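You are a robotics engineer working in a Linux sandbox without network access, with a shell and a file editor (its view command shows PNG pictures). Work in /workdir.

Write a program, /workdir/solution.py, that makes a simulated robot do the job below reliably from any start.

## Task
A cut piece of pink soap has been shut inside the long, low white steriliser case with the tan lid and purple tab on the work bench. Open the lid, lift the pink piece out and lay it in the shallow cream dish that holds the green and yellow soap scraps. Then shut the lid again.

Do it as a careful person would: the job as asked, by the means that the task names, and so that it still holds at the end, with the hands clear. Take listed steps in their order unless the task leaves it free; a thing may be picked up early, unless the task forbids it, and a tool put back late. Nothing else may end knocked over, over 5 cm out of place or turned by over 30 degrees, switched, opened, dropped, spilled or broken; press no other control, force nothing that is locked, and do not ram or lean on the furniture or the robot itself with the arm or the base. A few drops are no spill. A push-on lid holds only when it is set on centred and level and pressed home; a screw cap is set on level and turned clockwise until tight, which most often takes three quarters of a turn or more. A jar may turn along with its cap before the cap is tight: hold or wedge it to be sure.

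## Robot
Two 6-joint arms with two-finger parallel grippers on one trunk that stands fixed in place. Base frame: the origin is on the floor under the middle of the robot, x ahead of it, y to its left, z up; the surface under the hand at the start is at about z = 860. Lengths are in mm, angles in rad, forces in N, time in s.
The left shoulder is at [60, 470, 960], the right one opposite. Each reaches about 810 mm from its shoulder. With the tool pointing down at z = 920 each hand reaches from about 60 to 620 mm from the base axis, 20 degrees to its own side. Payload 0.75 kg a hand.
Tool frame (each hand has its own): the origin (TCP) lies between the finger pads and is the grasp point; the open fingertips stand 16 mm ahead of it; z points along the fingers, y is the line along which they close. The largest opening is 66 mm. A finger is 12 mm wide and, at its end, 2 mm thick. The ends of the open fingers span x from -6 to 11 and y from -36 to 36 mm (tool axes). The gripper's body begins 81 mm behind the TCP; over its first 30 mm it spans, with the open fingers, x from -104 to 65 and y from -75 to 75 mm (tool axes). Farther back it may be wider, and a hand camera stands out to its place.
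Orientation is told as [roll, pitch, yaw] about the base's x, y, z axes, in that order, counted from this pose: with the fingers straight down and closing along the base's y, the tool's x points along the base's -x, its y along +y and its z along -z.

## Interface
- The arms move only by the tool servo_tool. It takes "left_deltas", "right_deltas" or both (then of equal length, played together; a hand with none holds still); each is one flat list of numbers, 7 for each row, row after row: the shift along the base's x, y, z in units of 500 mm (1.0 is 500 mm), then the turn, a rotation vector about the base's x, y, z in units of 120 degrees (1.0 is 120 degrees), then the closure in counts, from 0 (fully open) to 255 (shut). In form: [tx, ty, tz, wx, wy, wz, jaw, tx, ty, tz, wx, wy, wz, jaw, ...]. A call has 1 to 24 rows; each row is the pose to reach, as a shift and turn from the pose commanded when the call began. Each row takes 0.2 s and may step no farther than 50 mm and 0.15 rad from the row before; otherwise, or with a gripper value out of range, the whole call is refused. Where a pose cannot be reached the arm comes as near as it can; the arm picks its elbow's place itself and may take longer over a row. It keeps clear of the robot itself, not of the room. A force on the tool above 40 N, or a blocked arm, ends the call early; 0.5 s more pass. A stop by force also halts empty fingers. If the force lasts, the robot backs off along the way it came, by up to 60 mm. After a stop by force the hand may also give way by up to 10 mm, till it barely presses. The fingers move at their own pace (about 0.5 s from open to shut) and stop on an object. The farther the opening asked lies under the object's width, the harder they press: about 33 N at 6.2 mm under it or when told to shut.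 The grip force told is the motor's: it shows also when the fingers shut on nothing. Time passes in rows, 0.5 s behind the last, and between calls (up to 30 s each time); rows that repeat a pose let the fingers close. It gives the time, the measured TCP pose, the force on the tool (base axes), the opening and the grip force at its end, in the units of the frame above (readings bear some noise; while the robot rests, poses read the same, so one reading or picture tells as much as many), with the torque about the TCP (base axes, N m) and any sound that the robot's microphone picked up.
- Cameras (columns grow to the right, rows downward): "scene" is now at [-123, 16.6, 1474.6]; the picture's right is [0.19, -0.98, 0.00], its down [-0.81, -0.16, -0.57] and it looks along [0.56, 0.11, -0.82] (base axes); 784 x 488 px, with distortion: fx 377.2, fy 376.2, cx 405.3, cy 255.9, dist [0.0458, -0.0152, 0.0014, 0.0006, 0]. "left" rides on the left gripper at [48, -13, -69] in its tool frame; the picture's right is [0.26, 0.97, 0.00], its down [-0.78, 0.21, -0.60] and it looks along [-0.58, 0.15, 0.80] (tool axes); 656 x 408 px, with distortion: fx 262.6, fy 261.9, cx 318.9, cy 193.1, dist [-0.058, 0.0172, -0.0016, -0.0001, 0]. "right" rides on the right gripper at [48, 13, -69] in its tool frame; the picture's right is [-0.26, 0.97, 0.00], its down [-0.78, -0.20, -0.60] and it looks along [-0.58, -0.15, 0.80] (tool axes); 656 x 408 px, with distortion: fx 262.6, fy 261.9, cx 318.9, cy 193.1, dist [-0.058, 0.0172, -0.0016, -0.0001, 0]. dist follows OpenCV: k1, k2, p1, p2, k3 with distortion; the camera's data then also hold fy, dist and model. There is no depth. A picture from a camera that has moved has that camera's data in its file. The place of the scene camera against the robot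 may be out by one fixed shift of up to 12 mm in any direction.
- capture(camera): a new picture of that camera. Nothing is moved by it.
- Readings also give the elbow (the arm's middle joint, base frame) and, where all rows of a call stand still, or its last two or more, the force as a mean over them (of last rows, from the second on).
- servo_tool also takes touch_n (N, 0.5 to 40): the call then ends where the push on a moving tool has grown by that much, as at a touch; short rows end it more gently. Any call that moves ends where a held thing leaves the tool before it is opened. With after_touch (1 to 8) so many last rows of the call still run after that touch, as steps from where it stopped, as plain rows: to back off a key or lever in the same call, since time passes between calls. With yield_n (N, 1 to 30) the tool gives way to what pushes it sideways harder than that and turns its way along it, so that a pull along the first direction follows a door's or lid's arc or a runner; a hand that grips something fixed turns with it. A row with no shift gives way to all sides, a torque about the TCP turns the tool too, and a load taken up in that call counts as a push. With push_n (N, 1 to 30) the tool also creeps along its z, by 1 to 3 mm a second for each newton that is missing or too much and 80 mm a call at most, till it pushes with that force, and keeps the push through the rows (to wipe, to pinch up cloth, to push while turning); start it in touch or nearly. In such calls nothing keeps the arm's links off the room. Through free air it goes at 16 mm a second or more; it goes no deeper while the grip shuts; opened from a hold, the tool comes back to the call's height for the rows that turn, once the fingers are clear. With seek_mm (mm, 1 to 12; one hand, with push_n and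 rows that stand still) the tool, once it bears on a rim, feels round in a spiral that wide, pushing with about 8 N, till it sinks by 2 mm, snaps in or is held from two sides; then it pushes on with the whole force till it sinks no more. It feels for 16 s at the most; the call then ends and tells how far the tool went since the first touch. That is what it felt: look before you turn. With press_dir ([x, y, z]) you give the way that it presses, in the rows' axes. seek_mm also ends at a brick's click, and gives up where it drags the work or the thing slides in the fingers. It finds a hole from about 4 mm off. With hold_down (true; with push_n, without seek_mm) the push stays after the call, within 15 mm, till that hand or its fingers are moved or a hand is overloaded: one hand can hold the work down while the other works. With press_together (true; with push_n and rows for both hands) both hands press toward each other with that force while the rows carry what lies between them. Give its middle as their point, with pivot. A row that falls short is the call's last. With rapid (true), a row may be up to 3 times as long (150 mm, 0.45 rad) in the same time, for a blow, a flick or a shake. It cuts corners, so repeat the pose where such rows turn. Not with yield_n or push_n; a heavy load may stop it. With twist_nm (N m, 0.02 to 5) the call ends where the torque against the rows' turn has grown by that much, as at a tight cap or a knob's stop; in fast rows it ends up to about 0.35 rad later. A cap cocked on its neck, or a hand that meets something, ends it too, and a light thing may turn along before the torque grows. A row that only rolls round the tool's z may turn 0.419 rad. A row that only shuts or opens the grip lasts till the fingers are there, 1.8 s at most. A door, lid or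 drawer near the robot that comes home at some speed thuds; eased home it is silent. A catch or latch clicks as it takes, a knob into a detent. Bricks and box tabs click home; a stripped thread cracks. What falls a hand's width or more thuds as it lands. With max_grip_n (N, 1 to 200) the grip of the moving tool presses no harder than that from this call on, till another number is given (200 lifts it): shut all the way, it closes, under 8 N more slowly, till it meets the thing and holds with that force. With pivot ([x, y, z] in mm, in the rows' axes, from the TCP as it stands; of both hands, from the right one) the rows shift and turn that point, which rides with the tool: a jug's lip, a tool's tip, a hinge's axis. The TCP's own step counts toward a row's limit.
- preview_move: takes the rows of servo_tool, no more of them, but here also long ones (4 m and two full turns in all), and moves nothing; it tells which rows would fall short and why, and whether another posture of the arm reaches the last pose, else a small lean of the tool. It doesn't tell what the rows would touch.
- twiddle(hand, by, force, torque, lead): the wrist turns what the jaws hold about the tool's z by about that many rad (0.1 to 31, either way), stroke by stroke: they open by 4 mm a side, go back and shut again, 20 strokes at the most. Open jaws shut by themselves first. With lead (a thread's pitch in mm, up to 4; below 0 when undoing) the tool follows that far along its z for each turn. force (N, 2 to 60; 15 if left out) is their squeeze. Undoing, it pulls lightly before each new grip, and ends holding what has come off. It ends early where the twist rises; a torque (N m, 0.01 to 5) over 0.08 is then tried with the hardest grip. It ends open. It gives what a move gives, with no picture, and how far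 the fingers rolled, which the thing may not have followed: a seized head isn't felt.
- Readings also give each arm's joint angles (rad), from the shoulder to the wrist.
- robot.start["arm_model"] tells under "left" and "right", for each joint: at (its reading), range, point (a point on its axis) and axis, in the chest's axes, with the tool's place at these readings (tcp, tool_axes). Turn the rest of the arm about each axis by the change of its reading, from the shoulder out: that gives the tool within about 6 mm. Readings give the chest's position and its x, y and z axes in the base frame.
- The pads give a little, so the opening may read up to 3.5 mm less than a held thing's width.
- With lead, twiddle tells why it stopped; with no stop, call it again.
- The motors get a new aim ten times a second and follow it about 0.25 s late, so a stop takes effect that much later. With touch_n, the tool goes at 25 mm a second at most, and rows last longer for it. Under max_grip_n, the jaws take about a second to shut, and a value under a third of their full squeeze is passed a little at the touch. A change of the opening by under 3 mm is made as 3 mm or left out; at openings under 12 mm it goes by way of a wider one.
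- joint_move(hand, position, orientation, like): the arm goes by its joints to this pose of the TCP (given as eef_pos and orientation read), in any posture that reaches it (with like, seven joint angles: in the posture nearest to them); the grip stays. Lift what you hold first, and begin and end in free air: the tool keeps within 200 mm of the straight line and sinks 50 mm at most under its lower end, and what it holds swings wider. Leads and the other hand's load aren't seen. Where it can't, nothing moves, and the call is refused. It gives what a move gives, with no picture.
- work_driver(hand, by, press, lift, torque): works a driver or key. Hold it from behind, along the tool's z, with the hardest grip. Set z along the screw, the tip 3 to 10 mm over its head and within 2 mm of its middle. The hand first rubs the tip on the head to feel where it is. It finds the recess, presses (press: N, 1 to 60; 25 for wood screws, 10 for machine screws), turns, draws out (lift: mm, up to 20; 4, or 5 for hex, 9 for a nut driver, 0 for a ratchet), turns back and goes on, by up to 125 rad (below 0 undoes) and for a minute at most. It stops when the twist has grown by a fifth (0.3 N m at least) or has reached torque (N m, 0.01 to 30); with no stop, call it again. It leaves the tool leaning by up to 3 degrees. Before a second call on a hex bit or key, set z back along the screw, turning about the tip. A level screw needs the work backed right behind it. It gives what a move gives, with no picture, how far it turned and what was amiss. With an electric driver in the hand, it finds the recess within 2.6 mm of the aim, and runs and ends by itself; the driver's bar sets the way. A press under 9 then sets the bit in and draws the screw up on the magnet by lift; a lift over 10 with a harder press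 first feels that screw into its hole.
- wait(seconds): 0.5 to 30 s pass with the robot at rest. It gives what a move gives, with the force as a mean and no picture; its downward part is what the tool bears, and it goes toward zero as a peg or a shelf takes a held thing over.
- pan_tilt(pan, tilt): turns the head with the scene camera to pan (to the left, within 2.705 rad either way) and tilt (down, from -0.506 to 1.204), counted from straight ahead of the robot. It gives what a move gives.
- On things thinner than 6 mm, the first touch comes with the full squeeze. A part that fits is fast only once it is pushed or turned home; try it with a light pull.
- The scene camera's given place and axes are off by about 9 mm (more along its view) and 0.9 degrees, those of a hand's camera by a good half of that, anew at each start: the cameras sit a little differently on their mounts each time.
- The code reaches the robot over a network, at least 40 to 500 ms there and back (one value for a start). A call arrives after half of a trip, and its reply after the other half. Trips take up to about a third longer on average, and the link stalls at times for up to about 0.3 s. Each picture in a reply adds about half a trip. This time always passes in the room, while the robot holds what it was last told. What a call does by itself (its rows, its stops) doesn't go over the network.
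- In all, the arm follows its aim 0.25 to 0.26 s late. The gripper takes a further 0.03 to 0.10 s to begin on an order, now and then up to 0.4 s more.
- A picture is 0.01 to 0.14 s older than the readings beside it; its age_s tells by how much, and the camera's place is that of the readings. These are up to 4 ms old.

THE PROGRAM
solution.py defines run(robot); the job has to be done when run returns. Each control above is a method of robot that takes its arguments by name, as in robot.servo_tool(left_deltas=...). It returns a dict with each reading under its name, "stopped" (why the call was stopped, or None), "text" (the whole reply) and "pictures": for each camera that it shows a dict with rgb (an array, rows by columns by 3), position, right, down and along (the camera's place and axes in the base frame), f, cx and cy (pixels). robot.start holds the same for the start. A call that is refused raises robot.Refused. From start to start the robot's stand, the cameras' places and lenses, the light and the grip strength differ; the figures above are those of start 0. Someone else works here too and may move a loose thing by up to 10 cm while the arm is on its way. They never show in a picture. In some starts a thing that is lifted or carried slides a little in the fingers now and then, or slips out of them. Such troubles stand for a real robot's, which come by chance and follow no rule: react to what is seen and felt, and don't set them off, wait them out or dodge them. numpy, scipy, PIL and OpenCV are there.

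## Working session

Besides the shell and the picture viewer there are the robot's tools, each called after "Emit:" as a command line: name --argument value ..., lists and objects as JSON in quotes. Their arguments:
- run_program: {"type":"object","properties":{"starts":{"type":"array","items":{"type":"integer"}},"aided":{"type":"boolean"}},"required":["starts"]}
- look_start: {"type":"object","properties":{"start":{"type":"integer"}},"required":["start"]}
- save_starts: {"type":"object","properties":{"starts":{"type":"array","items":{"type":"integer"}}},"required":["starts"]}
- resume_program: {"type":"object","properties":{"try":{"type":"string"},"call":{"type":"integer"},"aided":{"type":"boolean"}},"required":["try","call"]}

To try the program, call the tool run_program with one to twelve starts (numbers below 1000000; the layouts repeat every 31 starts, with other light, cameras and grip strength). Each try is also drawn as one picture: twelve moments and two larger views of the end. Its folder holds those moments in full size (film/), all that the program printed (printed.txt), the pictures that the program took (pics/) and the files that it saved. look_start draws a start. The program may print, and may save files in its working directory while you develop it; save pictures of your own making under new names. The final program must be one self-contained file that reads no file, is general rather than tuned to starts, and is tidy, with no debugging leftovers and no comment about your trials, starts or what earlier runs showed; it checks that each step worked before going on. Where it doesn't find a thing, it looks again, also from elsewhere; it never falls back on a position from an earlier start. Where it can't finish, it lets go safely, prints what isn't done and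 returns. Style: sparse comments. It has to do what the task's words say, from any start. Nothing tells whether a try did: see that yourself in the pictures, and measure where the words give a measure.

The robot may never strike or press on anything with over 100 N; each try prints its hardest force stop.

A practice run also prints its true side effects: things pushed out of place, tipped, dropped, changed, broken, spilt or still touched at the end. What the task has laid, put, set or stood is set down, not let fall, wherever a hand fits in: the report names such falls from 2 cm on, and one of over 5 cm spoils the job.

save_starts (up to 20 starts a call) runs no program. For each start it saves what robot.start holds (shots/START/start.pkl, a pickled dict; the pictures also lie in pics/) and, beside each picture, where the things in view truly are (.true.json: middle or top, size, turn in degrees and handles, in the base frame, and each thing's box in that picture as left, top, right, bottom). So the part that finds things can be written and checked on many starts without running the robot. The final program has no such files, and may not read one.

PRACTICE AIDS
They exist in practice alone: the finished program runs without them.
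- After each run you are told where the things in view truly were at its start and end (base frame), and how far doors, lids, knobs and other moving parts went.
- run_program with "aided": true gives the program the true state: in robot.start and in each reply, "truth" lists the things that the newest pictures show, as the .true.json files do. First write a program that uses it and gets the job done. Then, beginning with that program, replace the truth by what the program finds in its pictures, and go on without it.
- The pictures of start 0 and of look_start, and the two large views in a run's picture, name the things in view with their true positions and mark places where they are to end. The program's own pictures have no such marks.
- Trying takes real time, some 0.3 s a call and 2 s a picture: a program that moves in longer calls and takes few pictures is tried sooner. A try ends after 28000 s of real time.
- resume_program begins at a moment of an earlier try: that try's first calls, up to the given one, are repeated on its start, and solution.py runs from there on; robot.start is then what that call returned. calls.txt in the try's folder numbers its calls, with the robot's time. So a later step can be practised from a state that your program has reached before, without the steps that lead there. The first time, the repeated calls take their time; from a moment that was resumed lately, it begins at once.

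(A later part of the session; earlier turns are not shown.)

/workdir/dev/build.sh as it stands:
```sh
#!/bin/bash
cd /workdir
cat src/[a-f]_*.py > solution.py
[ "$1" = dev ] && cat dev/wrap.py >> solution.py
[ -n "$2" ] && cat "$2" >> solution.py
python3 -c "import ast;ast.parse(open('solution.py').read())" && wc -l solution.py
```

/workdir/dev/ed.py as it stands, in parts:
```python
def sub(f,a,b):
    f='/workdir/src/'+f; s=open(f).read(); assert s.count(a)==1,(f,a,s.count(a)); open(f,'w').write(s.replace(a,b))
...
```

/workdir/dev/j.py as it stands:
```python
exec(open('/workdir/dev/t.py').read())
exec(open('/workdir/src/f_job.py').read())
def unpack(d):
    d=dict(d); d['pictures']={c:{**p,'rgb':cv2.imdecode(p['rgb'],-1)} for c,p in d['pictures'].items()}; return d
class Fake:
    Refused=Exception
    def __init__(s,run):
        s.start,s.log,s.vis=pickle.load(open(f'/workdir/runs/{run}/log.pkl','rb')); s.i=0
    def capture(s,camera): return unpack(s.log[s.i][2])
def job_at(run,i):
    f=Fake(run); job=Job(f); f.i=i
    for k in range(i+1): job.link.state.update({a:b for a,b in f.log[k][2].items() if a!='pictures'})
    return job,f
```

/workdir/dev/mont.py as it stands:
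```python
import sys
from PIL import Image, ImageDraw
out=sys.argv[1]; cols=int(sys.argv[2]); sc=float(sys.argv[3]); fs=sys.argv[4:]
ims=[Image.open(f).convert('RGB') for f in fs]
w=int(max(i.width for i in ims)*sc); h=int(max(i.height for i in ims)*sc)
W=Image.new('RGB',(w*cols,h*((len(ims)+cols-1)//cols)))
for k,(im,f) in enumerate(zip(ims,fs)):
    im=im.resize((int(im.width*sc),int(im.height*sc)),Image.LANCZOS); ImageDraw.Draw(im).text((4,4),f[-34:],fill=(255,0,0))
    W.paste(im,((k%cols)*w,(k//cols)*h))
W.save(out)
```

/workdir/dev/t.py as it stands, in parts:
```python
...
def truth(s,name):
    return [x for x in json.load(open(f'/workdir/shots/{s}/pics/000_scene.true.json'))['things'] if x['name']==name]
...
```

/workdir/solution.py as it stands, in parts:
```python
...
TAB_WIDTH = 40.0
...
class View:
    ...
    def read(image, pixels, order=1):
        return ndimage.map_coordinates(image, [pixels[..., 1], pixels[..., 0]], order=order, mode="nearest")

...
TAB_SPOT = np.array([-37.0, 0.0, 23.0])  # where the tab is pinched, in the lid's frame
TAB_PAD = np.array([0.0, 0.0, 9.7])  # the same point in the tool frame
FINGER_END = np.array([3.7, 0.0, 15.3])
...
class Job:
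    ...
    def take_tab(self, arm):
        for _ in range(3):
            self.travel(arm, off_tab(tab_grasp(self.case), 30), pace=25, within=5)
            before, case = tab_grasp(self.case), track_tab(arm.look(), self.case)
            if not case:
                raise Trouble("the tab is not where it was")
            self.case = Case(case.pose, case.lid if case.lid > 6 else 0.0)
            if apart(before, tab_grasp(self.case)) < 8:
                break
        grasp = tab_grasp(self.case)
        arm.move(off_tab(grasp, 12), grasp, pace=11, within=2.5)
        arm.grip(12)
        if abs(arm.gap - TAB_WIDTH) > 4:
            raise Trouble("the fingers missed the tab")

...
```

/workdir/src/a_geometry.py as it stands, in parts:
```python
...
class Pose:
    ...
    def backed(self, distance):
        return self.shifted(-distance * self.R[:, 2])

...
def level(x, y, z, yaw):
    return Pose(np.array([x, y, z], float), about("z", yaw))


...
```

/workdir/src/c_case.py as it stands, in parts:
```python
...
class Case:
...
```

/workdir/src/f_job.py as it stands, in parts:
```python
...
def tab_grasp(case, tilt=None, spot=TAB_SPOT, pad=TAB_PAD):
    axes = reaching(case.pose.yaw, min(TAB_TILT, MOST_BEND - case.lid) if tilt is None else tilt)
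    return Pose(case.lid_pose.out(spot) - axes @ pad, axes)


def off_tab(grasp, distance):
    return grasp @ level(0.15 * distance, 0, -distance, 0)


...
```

```bash
cd /workdir; cat src/b_vision.py src/d_dish.py
```

```text
# ---------------------------------------------------------------- vision

class View:
    """A picture with its lens, its camera's pose and its colour channels."""

    def __init__(self, picture):
        self.rgb = np.asarray(picture["rgb"], np.float32)
        axes = np.array([picture[key] for key in ("right", "down", "along")], float).T
        self.eye = Pose(np.array(picture["position"], float), Rotation.from_matrix(axes).as_matrix())
        self.focal = np.array([picture["f"], picture.get("fy", picture["f"])], float)
        self.centre = np.array([picture["cx"], picture["cy"]], float)
        self.dist = np.array(picture.get("dist", np.zeros(5)), float)
        self.free = np.ones(self.rgb.shape[:2], np.uint8)
        self.tool = None
        self.doubt = 0.7  # how far the camera may lean from its given axes
        red, green, blue = self.planes = cv2.GaussianBlur(self.rgb, (0, 0), 0.7).transpose(2, 0, 1)
        total = red + green + blue + 30
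        self.channels = {
            "dark": -np.sqrt(total / 200),
            "violet": -green / 150,
            "blue": 5 * (blue - red) / total,
            "yellow": (green - blue) / 50,
            "green": 8 * (green - red) / total,
            "pink": (red + blue - 2 * green) / 60,
        }

    def project(self, points, eye=None):
        local = (eye or self.eye).into(points)
        depth = np.maximum(local[..., 2], 5.0)
        x, y = np.clip(local[..., 0] / depth, -4, 4), np.clip(local[..., 1] / depth, -4, 4)
        k1, k2, p1, p2, k3 = self.dist[:5]
        r2 = np.minimum(x * x + y * y, 3.0)
        gain = 1 + r2 * (k1 + r2 * (k2 + r2 * k3))
        bent = np.stack([x * gain + 2 * p1 * x * y + p2 * (r2 + 2 * x * x),
                         y * gain + 2 * p2 * x * y + p1 * (r2 + 2 * y * y)], -1)
        return bent * self.focal + self.centre

    def on_plane(self, pixels, z):
        flat = (np.asarray(pixels, float).reshape(-1, 1, 2) - self.centre) / self.focal
        flat = cv2.undistortPoints(flat, np.eye(3), self.dist).reshape(-1, 2)
        rays = np.c_[flat, np.ones(len(flat))] @ self.eye.R.T
        return self.eye.p + rays * ((z - self.eye.p[2]) / np.minimum(rays[:, 2:], -1e-3))

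    @staticmethod
    def read(image, pixels, order=1):
        return ndimage.map_coordinates(image, [pixels[..., 1], pixels[..., 0]], order=order, mode="nearest")

    def shows(self, pixels):
        limit = np.array(self.free.shape[::-1]) - 3
        return ((pixels > 2) & (pixels < limit)).all(-1) & (self.read(self.free, pixels, 0) > 0)

    def hide(self, corners, eye=None):
        hull = cv2.convexHull(self.project(corners, eye).astype(np.int32))
        cv2.fillConvexPoly(self.free, hull, 0)
        cv2.polylines(self.free, [hull], True, 0, 6)

    def colours(self, points):
        pixels = self.project(points)
        pixels = pixels[self.shows(pixels)]
        return np.stack([self.read(self.rgb[..., c], pixels) for c in range(3)], -1)

    def tints(self, points):
        """The colour at each point with its brightness taken out; zero where the point doesn't show."""
        pixels = self.project(points)
        colour = np.stack([self.read(ndimage.uniform_filter(plane, 3), pixels) for plane in self.planes], -1)
        bright = colour.mean(1, keepdims=True)
        return (colour - bright) / (bright + 10) * self.shows(pixels)[:, None]

    def blobs(self, mask, z):
        """Each patch of the mask as a rectangle at height z: middle, length, width, yaw and area."""
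        contours = cv2.findContours(mask.astype(np.uint8) & self.free, cv2.RETR_LIST, cv2.CHAIN_APPROX_NONE)[0]
        for contour in contours:
            if cv2.contourArea(contour, True) > -10:
                continue
            ground = self.on_plane(contour, z)[:, :2].astype(np.float32)
            middle, (length, width), yaw = cv2.minAreaRect(ground)
            if length < width:
                length, width, yaw = width, length, yaw + 90
            yield Blob(np.r_[middle, z], length, width, yaw, cv2.contourArea(ground))


@dataclass
class Blob:
    middle: np.ndarray
    length: float
    width: float
    yaw: float
    area: float


@dataclass
class Part:
    """A convex solid that stands out in one channel; trusted picks the usable bits of its outline."""
    corners: np.ndarray
    channel: str
    trusted: Callable = None
    on_lid: bool = False
    spacing: float = 4.0


def outline(view, part, pose, eye):
    """Points on a part's silhouette (in its own frame), their pixels and outward normals."""
    pixels = view.project(pose.out(part.corners), eye)
    ring = cv2.convexHull(pixels.astype(np.float32), returnPoints=False)[:, 0]
    ring = np.r_[ring, ring[0]]
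    run = np.r_[0, np.cumsum(np.linalg.norm(np.diff(pixels[ring], axis=0), axis=1))]
    count = int(np.clip(run[-1] / part.spacing, 12, 400))
    at = (np.arange(count) + 0.5) * run[-1] / count
    points, ahead = (np.stack([np.interp(s, run, part.corners[ring, c]) for c in range(3)], -1)
                     for s in (at, at + 0.1))
    here = view.project(pose.out(points), eye)
    normals = (view.project(pose.out(ahead), eye) - here)[:, ::-1] * [1, -1]
    normals /= np.linalg.norm(normals, axis=1, keepdims=True) + 1e-9
    normals *= np.sign(((here - pixels.mean(0)) * normals).sum())
    keep = view.shows(here)
    if part.trusted:
        keep &= part.trusted(points)
    return points[keep], here[keep], normals[keep]


def edge_strength(view, part, pixels, normals, offsets):
    probes = pixels[:, None] + normals[:, None] * offsets[:, None]
    step = offsets[1] - offsets[0]
    profile = view.read(view.channels[part.channel], probes)
    drop = -ndimage.gaussian_filter1d(profile, 0.9 / step, axis=1, order=1) / step
    return drop * view.shows(probes)


@dataclass
class Fit:
    x: np.ndarray
    matched: list
    sampled: list

    def share(self, which=slice(None)):
        return np.sum(self.matched[which]) / max(np.sum(self.sampled[which]), 1)


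def fit_outlines(view, parts, place, start, spread, reaches, prior=None):
    """Adjust x until the parts' outlines lie on edges; place(x, part) gives (pose, eye)."""
    x, spread = np.array(start, float), np.array(spread, float)
    prior = x.copy() if prior is None else np.array(prior, float)
    for reach in reaches:
        offsets = np.arange(-reach - 1.0, reach + 1.1, 0.25 if reach < 8 else 0.5)
        matches, sampled = [], []
        for part in parts:
            points, pixels, normals = outline(view, part, *place(x, part))
            drop = edge_strength(view, part, pixels, normals, offsets)
            best = (drop * (1 - 0.4 * (offsets / offsets[-1]) ** 2)).argmax(1)
            good = (drop[np.arange(len(best)), best] > 0.02) & (best > 0) & (best < len(offsets) - 1)
            matches.append((points[good], (pixels + normals * offsets[best, None])[good], normals[good]))
            sampled.append(len(points))

        def misses(guess):
            found = []
            for part, (points, edges, normals) in zip(parts, matches):
                pose, eye = place(guess, part)
                found.append(((view.project(pose.out(points), eye) - edges) * normals).sum(1))
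            return found

        scale = max(reach / 3, 0.7)
        miss = np.concatenate(misses(x))
        slope = np.stack([np.concatenate(misses(x + 0.01 * d)) - miss for d in np.diag(spread)], -1) / 0.01
        change = np.zeros(len(x))
        for _ in range(8):
            weight = 0.15 / (scale ** 2 + (miss + slope @ change) ** 2)
            change = -np.linalg.solve((slope.T * weight) @ slope + np.eye(len(x)),
                                      slope.T @ (weight * miss) + (x - prior) / spread)
        x = x + change * spread
    return Fit(x, np.array([(np.abs(m) < 1.5).sum() for m in misses(x)]), np.array(sampled))


def finger(side, gap, back, taper=0.33):
    """Corners of a finger in the tool frame, from its tip to so far behind the tip."""
    inner = gap / 2 - 0.4
    return np.array([(x, side * (inner + y), 15.3 - d) for d in (0, back) for x, y in (
        (8.9 + 0.2 * d, 0.08 * d), (8.9 + 0.2 * d, 0.3 + 0.42 * d), (-1.4 - taper * d, 0.08 * d))])


def calibrate_mount(view, tool, gap):
    """The camera's true pose in the tool frame, from where it sees the open fingertips."""
    told = Pose(tool.into(view.eye.p), tool.R.T @ view.eye.R)
    parts = [Part(finger(side, gap, 45), "dark", lambda p: p[:, 2] > np.where(p[:, 0] > 0, -8, -25), spacing=3)
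             for side in (-1, 1)]

    def place(x, _):
        return level(0, 0, 0, 0), Pose(told.p + x[:3], spin(np.radians(x[3:])) @ told.R)

    best = None
    for shift in sorted(product((0, -7, 7), repeat=3), key=np.linalg.norm):
        fit = fit_outlines(view, parts, place, np.r_[shift, 0, 0, 0], [5, 5, 5, 0.4, 0.4, 0.4],
                           (20, 12, 7, 4, 2, 2), np.zeros(6))
        best = max(best or fit, fit, key=Fit.share)
        if best.share() > 0.97:
            break
    return place(best.x, None)[1], best.share()


def mask_fingers(view, mount, gap):
    for side in (-1, 1):
        root = [(x, side * (gap / 2 + y), z) for x, y, z in (
            (13, 6, 0), (19, 17, -20), (20, 30, -28), (22, 42, -48), (-27, 5, -62), (25, 8, -62), (-15, 30, -40))]
        for corners in (finger(side, gap, 75), root):
            view.hide(corners, mount)


def leaned(view, lean):
    """The camera's pose if the hand, or the head, truly leans by this rotation vector (degrees)."""
    turn = spin(np.radians(lean))
    pivot = (view.tool or view.eye).p
    return Pose(pivot + turn @ (view.eye.p - pivot), turn @ view.eye.R)


def edge_score(view, parts, poses, shifts):
    """How much of the parts' outlines lies on edges, for each shift in pixels."""
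    score = np.zeros(len(shifts))
    for part, pose in zip(parts, poses):
        _, pixels, normals = outline(view, part, pose, view.eye)
        moved = pixels + shifts[:, None]
        channel = view.channels[part.channel]
        drop = view.read(channel, moved - 2.5 * normals) - view.read(channel, moved + 2.5 * normals)
        score += (np.clip(drop, -0.1, 0.3) * view.shows(moved)).sum(1)
    return score


def best_shift(view, parts, poses, depth, radius):
    """The shift in mm, across the line of sight, that lays the outlines best on edges."""
    steps = np.arange(-radius, radius + 1, 2.0)
    shifts = np.array(list(product(steps, steps)))
    best = shifts[edge_score(view, parts, poses, shifts).argmax()]
    return view.eye.R[:, :2] @ (best / view.focal * depth)



# A bar of soap and the dish have their origin in the middle of their underside, x along their length.
BAR = rounded_box([0, 0, SOAP_HALF[2]], SOAP_HALF, 3.5)
RIM = Part(np.r_[rounded_ring([0, 0, DISH_RIM], DISH_HALF, 8), rounded_ring([0, 0, 3], DISH_HALF - 2, 8)],
           "green", spacing=3)


@dataclass
class Dish:
    pose: Pose
    scraps: dict  # channel: pose in the dish's frame

    LANDMARK = (0, 0, 10)
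    HEIGHT = BENCH + 10
    STATIONS = ((-100, -60, 220, 30), (-60, 60, 200, 28), (-60, -60, 130, 28), (-20, -40, 150, 10), (-20, 0, 200, 12))
    heading = 0.0

    @staticmethod
    def find(view):
        return find_dish(view)

    @property
    def parts(self):
        return [RIM] + [Part(pose.out(BAR), channel, spacing=3) for channel, pose in self.scraps.items()]

    def holds(self, point, margin=0.0):
        return (np.abs(self.pose.into(point)[:2]) < DISH_HALF - margin).all()


def fit_bar(view, channel, guess, height_spread):
    fit = fit_outlines(view, [Part(BAR, channel, spacing=2)], lambda x, _: (level(*x), view.eye),
                       np.r_[guess.p, guess.yaw], [12, 12, height_spread, 15], (9, 6, 4, 3, 2, 2))
    return level(*fit.x), fit


def dish_around(view, seed):
    """The pose around this point at which a rim of the dish's size shows best."""
    along, across = np.arange(-150, 151, 2.0), np.arange(-66, 67, 2.0)
    grid = np.stack([*np.meshgrid(along, across), np.zeros((len(across), len(along)))], -1)
    outside = box_distance(grid[11:-11, 31:-31, :2], 0, DISH_HALF)
    rim = (np.where(np.abs(outside) < 4.5, -np.sign(outside), 0)).astype(np.float32)
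    found = []
    for yaw in range(0, 180, 3):
        frame = level(*seed[:2], BENCH + DISH_RIM, yaw)
        patch = view.read(view.channels["green"], view.project(frame.out(grid)))
        patch = np.clip(patch, *np.percentile(patch, [25, 80])).astype(np.float32)
        score = cv2.matchTemplate(patch, rim, cv2.TM_CCOEFF)
        row, column = np.unravel_index(score.argmax(), score.shape)
        found.append((score.max(), frame @ level(2 * (column - 31), 2 * (row - 11), -DISH_RIM, 0)))
    return max(found, key=lambda f: f[0])[1]


def find_scraps(view, pose):
    z = pose.p[2] + DISH_FLOOR
    floor = view.project(pose.out([(x, y, 10) for x in range(-72, 73, 4) for y in (-16, 0, 16)]))
    inside = np.zeros_like(view.free)
    cv2.fillConvexPoly(inside, cv2.convexHull(view.project(pose.out(RIM.corners * 0.92)).astype(np.int32)), 1)
    scraps = {}
    for channel in ("green", "yellow"):
        image = view.channels[channel]
        least = np.percentile(view.read(image, floor), [50, 94]).mean()
        for blob in view.blobs((image > least) & inside, z + 8):
            if 800 < blob.area < 2400:
                bar, fit = fit_bar(view, channel, level(*blob.middle[:2], z, blob.yaw), 0.1)
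                if fit.share() > 0.6:
                    scraps[channel] = level(*pose.into(bar.p), bar.yaw - pose.yaw)
    return scraps


def fit_dish(view, dish, lean):
    """x holds the dish's place and yaw and the camera's lean about x and y."""
    fit = fit_outlines(view, dish.parts, lambda x, _: (level(*x[:4]), leaned(view, [*x[4:], 0])),
                       np.r_[dish.pose.p, dish.pose.yaw, 0, 0], [15, 15, 5, 6, lean, lean], (9, 6, 4, 3, 2, 2))
    return Dish(level(*fit.x[:4]), dish.scraps), np.r_[fit.x[4:], 0], fit


def find_dish(view):
    """The dish that holds a green and a yellow scrap, or None; the view is levelled by it."""
    red, green, blue = view.planes
    for ratio in (1.05, 1.1, 1.01):
        blobs = view.blobs((green > ratio * red) & (green > blue) & (green > 80), BENCH + DISH_RIM)
        bars = [b for b in blobs if 30 < b.length < 70 and 15 < b.width < 50 and b.area > 0.7 * b.length * b.width]
        for blob in sorted(bars, key=lambda b: np.linalg.norm(b.middle - view.eye.p))[:3]:
            dish, lean, fit = fit_dish(view, Dish(dish_around(view, blob.middle), {}), view.doubt)
            if fit.share() > 0.7:
                levelled = copy(view)
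                levelled.eye = leaned(view, lean)
                dish.scraps = find_scraps(levelled, dish.pose)
                if len(dish.scraps) == 2 and apart(*dish.scraps.values()) > 25:
                    view.eye = levelled.eye
                    return dish
    return None


def track_dish(view, dish):
    depth = view.eye.into(dish.pose.p)[2]
    shift = best_shift(view, dish.parts, [dish.pose] * 3, depth, 24)
    dish, _, fit = fit_dish(view, Dish(dish.pose.shifted(shift), dish.scraps), 0.01)
    return dish if fit.share() > 0.65 and fit.matched.sum() > 80 else None


def pink_bars(view, z):
    """Patches of pink that may be the soap, whole or in part, if it lies at height z."""
    red, green, blue = view.planes
    pink = 5 * (red + blue - 2 * green) / (red + green + blue + 30)
    rosy = (pink < 1.5) & (red > 0.94 * blue) & (blue > 0.85 * green)
    for least in np.geomspace(0.6, 0.06, 12):
        for blob in view.blobs((pink > least) & rosy, z + 8):
            if blob.area > max(450, 0.6 * blob.length * blob.width) and blob.length < 75 and 14 < blob.width < 50:
                yield level(*blob.middle[:2], z, blob.yaw)


def track_held(view, held):
    """The soap's pose in the tool frame, after any slide between the fingers; None if it doesn't show."""
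    def place(x, _):
        return view.tool @ held.shifted([x[0], 0, x[1]]) @ Pose(np.zeros(3), about("y", x[2])), view.eye

    fit = fit_outlines(view, [Part(BAR, "pink", spacing=2)], place, np.zeros(3), [6, 2, 5], (24, 14, 8, 4, 2, 2))
    return view.tool.inverse() @ place(fit.x, None)[0] if fit.share() > 0.6 else None
```

```bash
cd /workdir; cat dev/ed.py; python3 - <<'E'
exec(open('dev/ed.py').read())
sub('f_job','TAB_PAD = np.array([0.0, 0.0, 9.7])','TAB_PAD = np.array([0.0, 0.0, 11.5])')
sub('f_job','if abs(arm.gap - TAB_WIDTH) > 4:','if abs(arm.gap - TAB_WIDTH) > 6:')
E
dev/build.sh dev; grep -n "TAB_PAD =\|TAB_WIDTH) >" solution.py
```

```text
def sub(f,a,b):
    f='/workdir/src/'+f; s=open(f).read(); assert s.count(a)==1,(f,a,s.count(a)); open(f,'w').write(s.replace(a,b))
def between(f,a,b,new):
    f='/workdir/src/'+f; s=open(f).read(); assert s.count(a)==1,(f,a,s.count(a)); i=s.index(a); j=s.index(b,i+1) if b else len(s); open(f,'w').write(s[:i]+new+s[j:])
1417 solution.py
832:TAB_PAD = np.array([0.0, 0.0, 9.7])  # the same point in the tool frame
1141:        if abs(arm.gap - TAB_WIDTH) > 4:Traceback (most recent call last):
  File "<stdin>", line 2, in <module>
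  File "<string>", line 2, in sub
FileNotFoundError: [Errno 2] No such file or directory: '/workdir/src/f_job'
```

```bash
cd /workdir; python3 - <<'E'
exec(open('dev/ed.py').read())
sub('f_job.py','TAB_PAD = np.array([0.0, 0.0, 9.7])','TAB_PAD = np.array([0.0, 0.0, 11.5])')
sub('f_job.py','if abs(arm.gap - TAB_WIDTH) > 4:','if abs(arm.gap - TAB_WIDTH) > 6:')
E
dev/build.sh dev; grep -n "TAB_PAD =\|TAB_WIDTH) >" solution.py
```

```text
1417 solution.py
832:TAB_PAD = np.array([0.0, 0.0, 11.5])  # the same point in the tool frame
1141:        if abs(arm.gap - TAB_WIDTH) > 6:
```

Emit:
run_program --starts '[12,13,14,15,16,17]' --aided true

```text
start 12: the program ran to its end; ended at 188 s after 90 calls; force stops 0; side effects: none; picture: runs/018_start12/film.png
truly, at the start (base frame, mm): uv steriliser lid middle [430.0, 100.0, 939.0], turned to -0.0 degrees (shut 0.0, open 105.0); soap scrap dish middle [370.0, -170.0, 867.0], turned 90.0 degrees; uv steriliser start button middle [357.0, 25.0, 934.0], slid to -0.0 (shut 0.0, open 3.0); uv steriliser box middle [416.0, 100.0, 897.0], turned -90.0 degrees; soap scrap middle [370.0, -170.0, 868.0], turned -93.0 degrees; soap scrap middle [367.0, -220.0, 868.0], turned -85.0 degrees; uv steriliser box cord middle [530.0, 75.0, 877.0]; reading glasses middle [550.0, 300.0, 868.0], turned 98.0 degrees; rechargeable battery middle [570.0, -100.0, 870.0], turned -177.0 degrees; rechargeable battery middle [570.0, -55.0, 870.0], turned -174.0 degrees; rechargeable battery middle [570.0, -145.0, 870.0], turned -180.0 degrees; battery tray middle [570.0, -100.0, 868.0], turned -90.0 degrees; link bracelet middle [610.0, 165.0, 865.0], turned 90.0 degrees; battery middle [540.0, -255.0, 867.0], turned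 95.0 degrees; ultrasonic cleaner start button middle [675.0, 302.0, 980.0], slid to -0.0 (shut 0.0, open 3.0); furred tap aerator middle [625.0, 230.0, 866.0], turned 90.0 degrees
truly, at the end (base frame, mm): uv steriliser lid middle [489.0, 100.0, 998.0], turned to 87.8 degrees (shut 0.0, open 105.0); soap scrap middle [372.0, -123.0, 868.0], turned 90.0 degrees; soap scrap dish middle [370.0, -170.0, 867.0], turned 90.0 degrees; soap scrap middle [367.0, -220.0, 868.0], turned -85.0 degrees; spent battery box middle [550.0, -440.0, 882.0], turned -94.0 degrees; nine-volt battery middle [550.0, 460.0, 868.0], turned -100.0 degrees; soap scrap middle [370.0, -170.0, 868.0], turned -93.0 degrees; reading glasses middle [550.0, 300.0, 868.0], turned 98.0 degrees; battery middle [540.0, -255.0, 867.0], turned 95.0 degrees; smoke detector test button middle [559.0, 609.0, 896.0], slid to -0.0 (shut 0.0, open 3.0); uv steriliser box middle [416.0, 100.0, 897.0], turned -90.0 degrees; smoke detector middle [588.0, 604.0, 878.0], turned -100.0 degrees; smoke detector battery flap middle [608.0, 600.0, 899.0], turned to -0.0 degrees (shut 0.0, open 110.0); ultrasonic cleaner start button middle [675.0, 302.0, 980.0], slid to -0.0 (shut 0.0, open 3.0); bench inner right top drawer middle [425.0, -390.0, 706.0], slid to 0.0 (shut 0.0, open 347.0); uv steriliser start button middle [357.0, 25.0, 934.0], slid to -0.0 (shut 0.0, open 3.0)
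truly, parts that move: uv steriliser lid turns from 0 (shut) to 105 (open) degrees: -0 at the start, -0 to 87.8 on the way, 87.8 at the end; uv steriliser start button slides from 0 (shut) to 3 (open) mm: -0 at the start, -0 to -0 on the way, -0 at the end; ultrasonic cleaner start button slides from 0 (shut) to 3 (open) mm: -0 at the start, -0 to -0 on the way, -0 at the end; smoke detector test button slides from 0 (shut) to 3 (open) mm: -0 at the start, -0 to -0 on the way, -0 at the end; smoke detector battery flap turns from 0 (shut) to 110 (open) degrees: -0 at the start, -0 to -0 on the way, -0 at the end; bench inner right top drawer slides from 0 (shut) to 347 (open) mm: 0 at the start, 0 to 0 on the way, 0 at the end; bench inner left top drawer slides from 0 (shut) to 347 (open) mm: 0 at the start, 0 to 0 on the way, 0 at the end; battery test button slides from 0 (shut) to 3 (open) mm: -0 at the start, -0 to -0 on the way, -0 at the end
While trying to shut the lid: the left hand has no clear way to [ 493.   98. 1089.]
While trying to shut the lid: the left hand has no clear way to [ 494.   98. 1089.]
While trying to shut the lid: the left hand has no clear way to [ 494.   98. 1089.]
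While trying to shut the lid: the left hand has no clear way to [ 493.   98. 1089.]
Giving up: could not shut the lid. Not done: shut the lid.

start 13: the program ran to its end; ended at 195 s after 92 calls; force stops 0; side effects: none; picture: runs/018_start13/film.png
truly, at the start (base frame, mm): uv steriliser lid middle [430.0, 50.0, 939.0], turned to -0.0 degrees (shut 0.0, open 105.0); soap scrap dish middle [370.0, -220.0, 867.0], turned 90.0 degrees; uv steriliser start button middle [357.0, -25.0, 934.0], slid to -0.0 (shut 0.0, open 3.0); uv steriliser box middle [416.0, 50.0, 897.0], turned -90.0 degrees; soap scrap middle [370.0, -220.0, 868.0], turned -93.0 degrees; soap scrap middle [367.0, -270.0, 868.0], turned -85.0 degrees; uv steriliser box cord middle [530.0, 25.0, 877.0]; reading glasses middle [550.0, 250.0, 868.0], turned 98.0 degrees; rechargeable battery middle [570.0, -150.0, 870.0], turned -177.0 degrees; rechargeable battery middle [570.0, -105.0, 870.0], turned -174.0 degrees; rechargeable battery middle [570.0, -195.0, 870.0], turned -180.0 degrees; battery tray middle [570.0, -150.0, 868.0], turned -90.0 degrees; battery middle [540.0, -305.0, 867.0], turned 95.0 degrees; link bracelet middle [610.0, 115.0, 865.0], turned 90.0 degrees
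truly, at the end (base frame, mm): uv steriliser lid middle [427.0, 52.0, 939.0], turned to -0.0 degrees (shut 0.0, open 105.0); soap scrap middle [373.0, -175.0, 868.0], turned 90.0 degrees; soap scrap dish middle [370.0, -220.0, 867.0], turned 90.0 degrees; soap scrap middle [368.0, -270.0, 868.0], turned -85.0 degrees; soap scrap middle [370.0, -220.0, 868.0], turned -93.0 degrees; nine-volt battery middle [550.0, 410.0, 868.0], turned -100.0 degrees; spent battery box middle [550.0, -490.0, 882.0], turned -94.0 degrees; smoke detector test button middle [559.0, 559.0, 896.0], slid to -0.0 (shut 0.0, open 3.0); battery middle [540.0, -305.0, 867.0], turned 95.0 degrees; reading glasses middle [550.0, 250.0, 868.0], turned 98.0 degrees; smoke detector middle [588.0, 554.0, 878.0], turned -100.0 degrees; smoke detector battery flap middle [607.0, 551.0, 899.0], turned to -0.0 degrees (shut 0.0, open 110.0); bench inner right top drawer middle [425.0, -440.0, 706.0], slid to 0.0 (shut 0.0, open 347.0); uv steriliser start button middle [354.0, -22.0, 934.0], slid to -0.0 (shut 0.0, open 3.0); rechargeable battery middle [570.0, -195.0, 870.0], turned -180.0 degrees; ultrasonic cleaner start button middle [675.0, 252.0, 980.0], slid to -0.0 (shut 0.0, open 3.0)
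truly, parts that move: uv steriliser lid turns from 0 (shut) to 105 (open) degrees: -0 at the start, -0 to 80.7 on the way, -0 at the end; uv steriliser start button slides from 0 (shut) to 3 (open) mm: -0 at the start, -0 to -0 on the way, -0 at the end; smoke detector test button slides from 0 (shut) to 3 (open) mm: -0 at the start, -0 to -0 on the way, -0 at the end; smoke detector battery flap turns from 0 (shut) to 110 (open) degrees: -0 at the start, -0 to -0 on the way, -0 at the end; bench inner right top drawer slides from 0 (shut) to 347 (open) mm: 0 at the start, 0 to 0 on the way, 0 at the end; bench far left top drawer slides from 0 (shut) to 347 (open) mm: 0 at the start, 0 to 0 on the way, 0 at the end; ultrasonic cleaner start button slides from 0 (shut) to 3 (open) mm: -0 at the start, -0 to -0 on the way, -0 at the end; bench inner left top drawer slides from 0 (shut) to 347 (open) mm: 0 at the start, 0 to 0 on the way, 0 at the end

start 14: the program ran to its end; ended at 189 s after 89 calls; force stops 0; side effects: none; picture: runs/018_start14/film.png
truly, at the start (base frame, mm): uv steriliser lid middle [480.0, 100.0, 939.0], turned to -0.0 degrees (shut 0.0, open 105.0); soap scrap dish middle [420.0, -170.0, 867.0], turned 90.0 degrees; uv steriliser start button middle [407.0, 25.0, 934.0], slid to -0.0 (shut 0.0, open 3.0); soap scrap middle [420.0, -170.0, 868.0], turned -93.0 degrees; uv steriliser box middle [466.0, 100.0, 897.0], turned -90.0 degrees; soap scrap middle [417.0, -220.0, 868.0], turned -85.0 degrees; uv steriliser box cord middle [580.0, 75.0, 877.0]
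truly, at the end (base frame, mm): uv steriliser lid middle [481.0, 99.0, 939.0], turned to -0.0 degrees (shut 0.0, open 105.0); soap scrap middle [421.0, -122.0, 868.0], turned 90.0 degrees; soap scrap dish middle [420.0, -170.0, 867.0], turned 90.0 degrees; soap scrap middle [417.0, -220.0, 868.0], turned -85.0 degrees; soap scrap middle [420.0, -170.0, 868.0], turned -93.0 degrees; nine-volt battery middle [600.0, 460.0, 868.0], turned -100.0 degrees; spent battery box middle [600.0, -440.0, 882.0], turned -94.0 degrees; reading glasses middle [600.0, 300.0, 868.0], turned 98.0 degrees; uv steriliser box middle [467.0, 99.0, 897.0], turned -90.0 degrees; smoke detector test button middle [609.0, 609.0, 896.0], slid to -0.0 (shut 0.0, open 3.0); battery middle [590.0, -255.0, 867.0], turned 95.0 degrees
truly, parts that move: uv steriliser lid turns from 0 (shut) to 105 (open) degrees: -0 at the start, -0 to 82.4 on the way, -0 at the end; uv steriliser start button slides from 0 (shut) to 3 (open) mm: -0 at the start, -0 to -0 on the way, -0 at the end; smoke detector test button slides from 0 (shut) to 3 (open) mm: -0 at the start, -0 to -0 on the way, -0 at the end; ultrasonic cleaner start button slides from 0 (shut) to 3 (open) mm: -0 at the start, -0 to -0 on the way, -0 at the end; bench inner left top drawer slides from 0 (shut) to 347 (open) mm: 0 at the start, 0 to 0 on the way, 0 at the end; bench inner right top drawer slides from 0 (shut) to 347 (open) mm: 0 at the start, 0 to 0 on the way, 0 at the end; battery test button slides from 0 (shut) to 3 (open) mm: -0 at the start, -0 to -0 on the way, -0 at the end; bench inner left second drawer slides from 0 (shut) to 347 (open) mm: 0 at the start, 0 to 0 on the way, 0 at the end

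start 15: the program ran to its end; ended at 191 s after 92 calls; force stops 0; side effects: none; picture: runs/018_start15/film.png
truly, at the start (base frame, mm): uv steriliser lid middle [430.0, 100.0, 939.0], turned to -0.0 degrees (shut 0.0, open 105.0); soap scrap dish middle [370.0, -170.0, 867.0], turned 90.0 degrees; uv steriliser start button middle [357.0, 25.0, 934.0], slid to -0.0 (shut 0.0, open 3.0); uv steriliser box middle [416.0, 100.0, 897.0], turned -90.0 degrees; uv steriliser box cord middle [530.0, 75.0, 877.0]; spent battery box middle [550.0, -440.0, 882.0], turned -94.0 degrees; soap scrap middle [367.0, -220.0, 868.0], turned -85.0 degrees; reading glasses middle [550.0, 300.0, 868.0], turned 98.0 degrees; link bracelet middle [610.0, 165.0, 865.0], turned 90.0 degrees; soap scrap middle [370.0, -170.0, 868.0], turned -93.0 degrees; ultrasonic cleaner start button middle [675.0, 302.0, 980.0], slid to -0.0 (shut 0.0, open 3.0); furred tap aerator middle [625.0, 230.0, 866.0], turned 90.0 degrees; battery middle [540.0, -255.0, 867.0], turned 95.0 degrees; baby soother middle [610.0, 35.0, 878.0], turned 110.0 degrees; uv steriliser box plug middle [640.0, 60.0, 881.0], turned -89.0 degrees
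truly, at the end (base frame, mm): uv steriliser lid middle [429.0, 101.0, 939.0], turned to -0.0 degrees (shut 0.0, open 105.0); soap scrap middle [372.0, -121.0, 868.0], turned 90.0 degrees; soap scrap dish middle [370.0, -170.0, 867.0], turned 90.0 degrees; soap scrap middle [367.0, -220.0, 868.0], turned -85.0 degrees; soap scrap middle [370.0, -170.0, 868.0], turned -93.0 degrees; nine-volt battery middle [550.0, 460.0, 868.0], turned -100.0 degrees; spent battery box middle [550.0, -440.0, 882.0], turned -94.0 degrees; reading glasses middle [550.0, 300.0, 868.0], turned 98.0 degrees; smoke detector test button middle [559.0, 609.0, 896.0], slid to -0.0 (shut 0.0, open 3.0); battery middle [540.0, -255.0, 867.0], turned 95.0 degrees; uv steriliser box middle [415.0, 101.0, 897.0], turned -90.0 degrees; smoke detector middle [588.0, 604.0, 878.0], turned -100.0 degrees; ultrasonic cleaner start button middle [675.0, 302.0, 980.0], slid to -0.0 (shut 0.0, open 3.0); smoke detector battery flap middle [608.0, 600.0, 899.0], turned to -0.0 degrees (shut 0.0, open 110.0); uv steriliser start button middle [356.0, 26.0, 934.0], slid to -0.0 (shut 0.0, open 3.0); bench inner right top drawer middle [425.0, -390.0, 706.0], slid to 0.0 (shut 0.0, open 347.0)
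truly, parts that move: uv steriliser lid turns from 0 (shut) to 105 (open) degrees: -0 at the start, -0 to 88.4 on the way, -0 at the end; uv steriliser start button slides from 0 (shut) to 3 (open) mm: -0 at the start, -0 to -0 on the way, -0 at the end; ultrasonic cleaner start button slides from 0 (shut) to 3 (open) mm: -0 at the start, -0 to -0 on the way, -0 at the end; smoke detector test button slides from 0 (shut) to 3 (open) mm: -0 at the start, -0 to -0 on the way, -0 at the end; smoke detector battery flap turns from 0 (shut) to 110 (open) degrees: -0 at the start, -0 to -0 on the way, -0 at the end; bench inner right top drawer slides from 0 (shut) to 347 (open) mm: 0 at the start, 0 to 0 on the way, 0 at the end; bench inner left top drawer slides from 0 (shut) to 347 (open) mm: 0 at the start, 0 to 0 on the way, 0 at the end; bench inner left second drawer slides from 0 (shut) to 347 (open) mm: 0 at the start, 0 to 0 on the way, 0 at the end

start 16: the program ran to its end; ended at 193 s after 90 calls; force stops 0; side effects: none; picture: runs/018_start16/film.png
truly, at the start (base frame, mm): uv steriliser lid middle [430.0, 50.0, 939.0], turned to -0.0 degrees (shut 0.0, open 105.0); soap scrap dish middle [370.0, -220.0, 867.0], turned 90.0 degrees; uv steriliser start button middle [357.0, -25.0, 934.0], slid to -0.0 (shut 0.0, open 3.0); uv steriliser box middle [416.0, 50.0, 897.0], turned -90.0 degrees; soap scrap middle [370.0, -220.0, 868.0], turned -93.0 degrees; soap scrap middle [367.0, -270.0, 868.0], turned -85.0 degrees; uv steriliser box cord middle [530.0, 25.0, 877.0]; reading glasses middle [550.0, 250.0, 868.0], turned 98.0 degrees; rechargeable battery middle [570.0, -150.0, 870.0], turned -177.0 degrees; rechargeable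 battery middle [570.0, -105.0, 870.0], turned -174.0 degrees; rechargeable battery middle [570.0, -195.0, 870.0], turned -180.0 degrees; battery tray middle [570.0, -150.0, 868.0], turned -90.0 degrees; battery middle [540.0, -305.0, 867.0], turned 95.0 degrees; link bracelet middle [610.0, 115.0, 865.0], turned 90.0 degrees
truly, at the end (base frame, mm): uv steriliser lid middle [428.0, 51.0, 939.0], turned to -0.0 degrees (shut 0.0, open 105.0); soap scrap middle [375.0, -172.0, 868.0], turned 90.0 degrees; soap scrap dish middle [370.0, -220.0, 867.0], turned 90.0 degrees; soap scrap middle [367.0, -270.0, 868.0], turned -85.0 degrees; soap scrap middle [370.0, -220.0, 868.0], turned -93.0 degrees; nine-volt battery middle [550.0, 410.0, 868.0], turned -100.0 degrees; spent battery box middle [550.0, -490.0, 882.0], turned -94.0 degrees; smoke detector test button middle [559.0, 559.0, 896.0], slid to -0.0 (shut 0.0, open 3.0); battery middle [540.0, -305.0, 867.0], turned 95.0 degrees; reading glasses middle [550.0, 250.0, 868.0], turned 98.0 degrees; smoke detector middle [588.0, 554.0, 878.0], turned -100.0 degrees; smoke detector battery flap middle [608.0, 550.0, 899.0], turned to -0.0 degrees (shut 0.0, open 110.0); bench inner right top drawer middle [425.0, -440.0, 706.0], slid to 0.0 (shut 0.0, open 347.0); uv steriliser start button middle [356.0, -24.0, 934.0], slid to -0.0 (shut 0.0, open 3.0); ultrasonic cleaner start button middle [675.0, 252.0, 980.0], slid to -0.0 (shut 0.0, open 3.0); rechargeable battery middle [570.0, -195.0, 870.0], turned -180.0 degrees
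truly, parts that move: uv steriliser lid turns from 0 (shut) to 105 (open) degrees: -0 at the start, -0 to 78.2 on the way, -0 at the end; uv steriliser start button slides from 0 (shut) to 3 (open) mm: -0 at the start, -0 to -0 on the way, -0 at the end; smoke detector test button slides from 0 (shut) to 3 (open) mm: -0 at the start, -0 to -0 on the way, -0 at the end; smoke detector battery flap turns from 0 (shut) to 110 (open) degrees: -0 at the start, -0 to -0 on the way, -0 at the end; bench inner right top drawer slides from 0 (shut) to 347 (open) mm: 0 at the start, 0 to 0 on the way, 0 at the end; bench far left top drawer slides from 0 (shut) to 347 (open) mm: 0 at the start, 0 to 0 on the way, 0 at the end; ultrasonic cleaner start button slides from 0 (shut) to 3 (open) mm: -0 at the start, -0 to -0 on the way, -0 at the end; bench inner left top drawer slides from 0 (shut) to 347 (open) mm: 0 at the start, 0 to 0 on the way, 0 at the end

start 17: the program ran to its end; ended at 196 s after 88 calls; force stops 0; side effects: none; picture: runs/018_start17/film.png
truly, at the start (base frame, mm): uv steriliser lid middle [480.0, 100.0, 939.0], turned to -0.0 degrees (shut 0.0, open 105.0); soap scrap dish middle [420.0, -170.0, 867.0], turned 90.0 degrees; uv steriliser start button middle [407.0, 25.0, 934.0], slid to -0.0 (shut 0.0, open 3.0); uv steriliser box middle [466.0, 100.0, 897.0], turned -90.0 degrees; soap scrap middle [420.0, -170.0, 868.0], turned -93.0 degrees; soap scrap middle [417.0, -220.0, 868.0], turned -85.0 degrees; uv steriliser box cord middle [580.0, 75.0, 877.0]; rechargeable battery middle [620.0, -100.0, 870.0], turned -177.0 degrees; rechargeable battery middle [620.0, -55.0, 870.0], turned -174.0 degrees; rechargeable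 battery middle [620.0, -145.0, 870.0], turned -180.0 degrees; battery tray middle [620.0, -100.0, 868.0], turned -90.0 degrees
truly, at the end (base frame, mm): uv steriliser lid middle [478.0, 100.0, 939.0], turned to -0.0 degrees (shut 0.0, open 105.0); soap scrap middle [425.0, -125.0, 868.0], turned 90.0 degrees; soap scrap dish middle [420.0, -170.0, 867.0], turned 90.0 degrees; soap scrap middle [417.0, -220.0, 868.0], turned -85.0 degrees; soap scrap middle [420.0, -170.0, 868.0], turned -93.0 degrees; spent battery box middle [600.0, -440.0, 882.0], turned -94.0 degrees; nine-volt battery middle [600.0, 460.0, 868.0], turned -100.0 degrees; reading glasses middle [600.0, 300.0, 868.0], turned 98.0 degrees; uv steriliser box middle [465.0, 100.0, 897.0], turned -90.0 degrees; battery middle [590.0, -255.0, 867.0], turned 95.0 degrees; smoke detector test button middle [609.0, 609.0, 896.0], slid to -0.0 (shut 0.0, open 3.0)
truly, parts that move: uv steriliser lid turns from 0 (shut) to 105 (open) degrees: -0 at the start, -0 to 80.8 on the way, -0 at the end; uv steriliser start button slides from 0 (shut) to 3 (open) mm: -0 at the start, -0 to -0 on the way, -0 at the end; smoke detector test button slides from 0 (shut) to 3 (open) mm: -0 at the start, -0 to -0 on the way, -0 at the end; ultrasonic cleaner start button slides from 0 (shut) to 3 (open) mm: -0 at the start, -0 to -0 on the way, -0 at the end; bench inner left top drawer slides from 0 (shut) to 347 (open) mm: 0 at the start, 0 to 0 on the way, 0 at the end; bench inner right top drawer slides from 0 (shut) to 347 (open) mm: 0 at the start, 0 to 0 on the way, 0 at the end; battery test button slides from 0 (shut) to 3 (open) mm: -0 at the start, -0 to -0 on the way, -0 at the end; bench inner left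 second drawer slides from 0 (shut) to 347 (open) mm: 0 at the start, 0 to 0 on the way, 0 at the end
```

```bash
cd /workdir; grep -E "find_case|track_tab|swing|calibrate|TRUE uv" runs/018_start12/trace.txt | cut -c1-190 | tail -22; for r in runs/018*; do echo $r; grep -B1 -E "\] take_tab" $r/trace.txt | cut -c1-110;  grep -E "soap_grasp" $r/trace.txt | sed -n 2p | cut -c1-150; done
```

```text
[3 ]    TRUE uv steriliser lid [430.0, 100.0, 939.0] None None
[3 ]    TRUE uv steriliser box [416.0, 100.0, 897.0] -90.0 0
[3 ]   find_case Case([388.1 106.3 945.6] y-0.5 t0.0 lid 0.7)
[5 ]   find_case Case([418.3  93.2 933.6] y-0.5 t0.0 lid 0.2)
[7 ]   find_case Case([414.9  88.7 934.7] y-1.3 t0.0 lid 0.0)
[9 ]   find_case Case([412.9  86.2 935.1] y-1.8 t0.0 lid 0.1)
[11 ]   find_case Case([415.4  94.9 931.8] y-0.5 t0.0 lid 0.1)
[13 ]   find_case Case([421.6  94.5 932.1] y-0.5 t0.0 lid 0.3)
[13 ] calibrate left [-0.9 -0.2 -0.4  2.   1.3 -0.4] shift [-1.7  5.3 -0.8] lean [-0.6  2.   0.9]
[15 ]   find_case Case([413.4  98.3 933.8] y0.5 t0.0 lid -1.8)
[17 ]   track_tab Case([413.5  97.2 934.6] y0.1 t0.0 lid -0.0)
[26 56.1] swing_lid Case([413.5  97.2 934.6] y0.1 t0.0 lid 87.0)
[28 ]    TRUE uv steriliser lid [489.0, 100.0, 998.0] None None
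[28 ]   find_case Case([412.9  97.3 934.5] y0.2 t0.0 lid 88.7)
[29 ]   find_case Case([413.   97.3 934.4] y0.2 t0.0 lid 88.8)
[54 ] calibrate right [ 0.  -0.1 -0.1  0.6  1.4 -0.7] shift [-4.5 -2.1  0.5] lean [-0.6  1.2  0.5]
[76 ]   find_case Case([413.   98.1 933.9] y0.1 t0.0 lid 89.6)
[79 ]   find_case Case([413.   97.7 934. ] y0.1 t0.0 lid 89.7)
[82 ]   find_case Case([413.   97.7 934.2] y0.1 t0.0 lid 89.6)
[85 ]   find_case Case([412.8  97.5 934. ] y0.2 t0.0 lid 89.6)
[88 ]   find_case Case([412.7  97.7 934.8] y0.1 t0.0 lid 89.6)
runs/018_start12
[19 38.3]       move l 2 [369.9  97.1 967. ] miss [-0.7  1.2 -2.5] push [0. 0. 0.] q3 1.66
[20 42.2] take_tab [ 0.   0.4 -2. ] 39.9
[32 ] soap_grasp [424.5  98.1 894. ] y0.2 t6.0 30.0 room 4.0 8.2
runs/018_start13
[18 37.1]       move l 5 [368.9  49.9 966.5] miss [-1.7  0.9  1.3] push [0. 0. 0.] q3 1.44
[19 40.9] take_tab [-2.6  1.1 -1.9] 39.8
--
[82 168.5]       move l 2 [ 479.9   49.8 1058.2] miss [ 0.4 -1.3 -0.9] push [-0.1  0.   0. ] q3 0.65
[83 172.5] take_tab [ 2.6  0.6 -2.3] 39.8
[31 ] soap_grasp [426.4  50.1 893.8] y-0.4 t14.0 30.0 room 3.9 5.9
runs/018_start14
[18 35.9]       move l 5 [410.9  96.6 968. ] miss [ 0.1 -1.5  0.6] push [0.  0.2 0. ] q3 1.54
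[19 39.6] take_tab [ 1.7 -1.3  0.8] 39.5
--
[79 163.8]       move l 2 [ 528.5   94.4 1060.6] miss [ 0.5  1.7 -0.8] push [0. 0. 0.] q3 0.65
[80 167.6] take_tab [ 0.3  1.2 -0.6] 39.9
[31 ] soap_grasp [470.3  95.2 894.8] y-0.7 t10.0 30.0 room -0.3 8.3
runs/018_start15
[20 37.9]       move l 2 [371.6 101.3 966.5] miss [-0.  -0.2 -0.5] push [0.  0.1 0. ] q3 1.66
[21 41.6] take_tab [ 0.8  0.1 -0.3] 39.8
--
[82 163.2]       move l 2 [ 499.9  100.3 1058.4] miss [ 0.1 -0.1 -0.8] push [ 0.  -0.9  0. ] q3 0.68
[83 166.9] take_tab [-0.7  0.4  0.7] 39.8
[33 ] soap_grasp [425.5 100.4 892.9] y-0.2 t6.0 30.0 room 3.9 8.3
runs/018_start16
[19 38.5]       move l 2 [374.1  51.8 965.5] miss [-0.5  1.5 -4.3] push [0. 0. 0.] q3 1.43
[20 42.8] take_tab [-0.7  0.9 -4.4] 39.9
--
[80 166.7]       move l 5 [ 480.9   51.3 1057.9] miss [ 0.6 -0.2  0.3] push [-0.  0.  0.] q3 0.72
[81 170.7] take_tab [ 1.7  0.2 -2.3] 39.9
[32 ] soap_grasp [431.9  51.9 894.4] y0.1 t14.0 30.0 room 2.6 7.1
runs/018_start17
[18 37.4]       move l 5 [416.7  99.7 966.6] miss [-0.8 -0.8  1.1] push [0. 0. 0.] q3 1.54
[19 41.2] take_tab [0.  0.  0.9] 39.8
--
[78 169.0]       move l 2 [ 529.5   99.  1058.9] miss [ 0.7 -0.9 -2.1] push [0. 0. 0.] q3 0.68
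[79 173.0] take_tab [ 1.9  0.5 -0.6] 39.8
[31 ] soap_grasp [473.4  98.9 893.4] y-0.2 t10.0 30.0 room 0.4 8.0
```

```bash
cd /workdir; cat > dev/reach.py <<'E'
exec(open('dev/j.py').read())
job,f=job_at('018_start12',0); arm=job.arms[0]
print(arm.shoulder, arm.limits)
for c in ((416,100),(416,50),(466,100)):
    print(c)
    for ang in (70,74,78,80,82,84,86,88,92,96,100,105):
        case=Case(level(*c,934,0),ang); g=tab_grasp(case)
        d=lambda p:603-np.linalg.norm(p.backed(200).p-arm.shoulder)
        print(ang,g.p,'spare %.0f %.0f %.0f'%(d(g),d(off_tab(g,30)),d(off_tab(g,15))), ' more tilt %.0f'%d(tab_grasp(case,min(35,112-ang)+4)))
E
python3 dev/reach.py
```

```text
[ 60.1 469.9 959.7] [[-3.1  3.1]
 [-1.8  1.2]
 [ 0.   3.1]
 [-3.1  3.1]
 [-1.8  2.2]
 [-3.1  3.1]]
(416, 100)
70 [ 463.3  100.  1058.2] spare 66 59 62  more tilt 76
74 [ 471.1  100.  1059.4] spare 61 54 58  more tilt 71
78 [ 479.1  100.  1060.1] spare 53 47 50  more tilt 64
80 [ 483.3  100.  1060.4] spare 46 38 42  more tilt 57
82 [ 487.6  100.  1060.5] spare 38 30 34  more tilt 49
84 [ 491.9  100.  1060.5] spare 30 22 26  more tilt 41
86 [ 496.2  100.  1060.4] spare 23 13 18  more tilt 34
88 [ 500.4  100.  1060.1] spare 15 5 10  more tilt 26
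92 [ 508.9  100.  1059.1] spare -0 -11 -6  more tilt 11
96 [ 517.3  100.  1057.5] spare -16 -28 -21  more tilt -4
100 [ 525.6  100.  1055.3] spare -30 -44 -37  more tilt -19
105 [ 535.7  100.  1051.7] spare -49 -63 -56  more tilt -38
(416, 50)
70 [ 463.3   50.  1058.2] spare 30 24 27  more tilt 40
74 [ 471.1   50.  1059.4] spare 25 19 23  more tilt 35
78 [ 479.1   50.  1060.1] spare 19 12 16  more tilt 29
80 [ 483.3   50.  1060.4] spare 11 4 8  more tilt 22
82 [ 487.6   50.  1060.5] spare 4 -3 1  more tilt 14
84 [ 491.9   50.  1060.5] spare -3 -11 -7  more tilt 7
86 [ 496.2   50.  1060.4] spare -10 -19 -15  more tilt 0
88 [ 500.4   50.  1060.1] spare -18 -27 -22  more tilt -7
92 [ 508.9   50.  1059.1] spare -32 -43 -37  more tilt -22
96 [ 517.3   50.  1057.5] spare -47 -58 -52  more tilt -36
100 [ 525.6   50.  1055.3] spare -61 -74 -67  more tilt -50
105 [ 535.7   50.  1051.7] spare -78 -92 -85  more tilt -68
(466, 100)
70 [ 513.3  100.  1058.2] spare 37 32 35  more tilt 48
74 [ 521.1  100.  1059.4] spare 32 27 30  more tilt 43
78 [ 529.1  100.  1060.1] spare 24 19 22  more tilt 35
80 [ 533.3  100.  1060.4] spare 16 10 13  more tilt 27
82 [ 537.6  100.  1060.5] spare 8 1 4  more tilt 19
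84 [ 541.9  100.  1060.5] spare -1 -8 -4  more tilt 11
86 [ 546.2  100.  1060.4] spare -9 -17 -13  more tilt 3
88 [ 550.4  100.  1060.1] spare -17 -26 -21  more tilt -5
92 [ 558.9  100.  1059.1] spare -33 -43 -38  more tilt -21
96 [ 567.3  100.  1057.5] spare -49 -60 -55  more tilt -37
100 [ 575.6  100.  1055.3] spare -65 -77 -71  more tilt -53
105 [ 585.7  100.  1051.7] spare -84 -98 -91  more tilt -73
```

```bash
cd /workdir; python3 - <<'E'
exec(open('dev/t.py').read())
print(truth(0,'uv steriliser lid'), truth(0,'uv steriliser box'))
E
ls runs/018_start12/film; python3 dev/mont.py view/z.png 2 0.8 runs/018_start12/film/04* runs/018_start12/film/05* runs/018_start12/film/06* runs/018_start12/film/11*
```

```text
[{'name': 'uv steriliser lid', 'centre': [430.0, 100.0, 939.0], 'handles': [[379.0, 100.0, 955.0]], 'moves': 'turns', 'axis': [0.0, 1.0, 0.0], 'pivot': [490.0, 100.0, 938.0], 'now': -0.0, 'shut_open': [0.0, 105.0], 'box': [351, 139, 475, 197]}] [{'name': 'uv steriliser box', 'centre': [416.0, 100.0, 897.0], 'size': [235.0, 150.0, 74.0], 'yaw': -90.0, 'tilt': 0, 'foot_top_z': [860.0, 934.0], 'box': [347, 149, 476, 233]}]
00_0s.png
01_11s.png
02_24s.png
03_42s.png
04_54s.png
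05_73s.png
06_82s.png
07_98s.png
08_112s.png
09_141s.png
10_162s.png
11_188s.png
```

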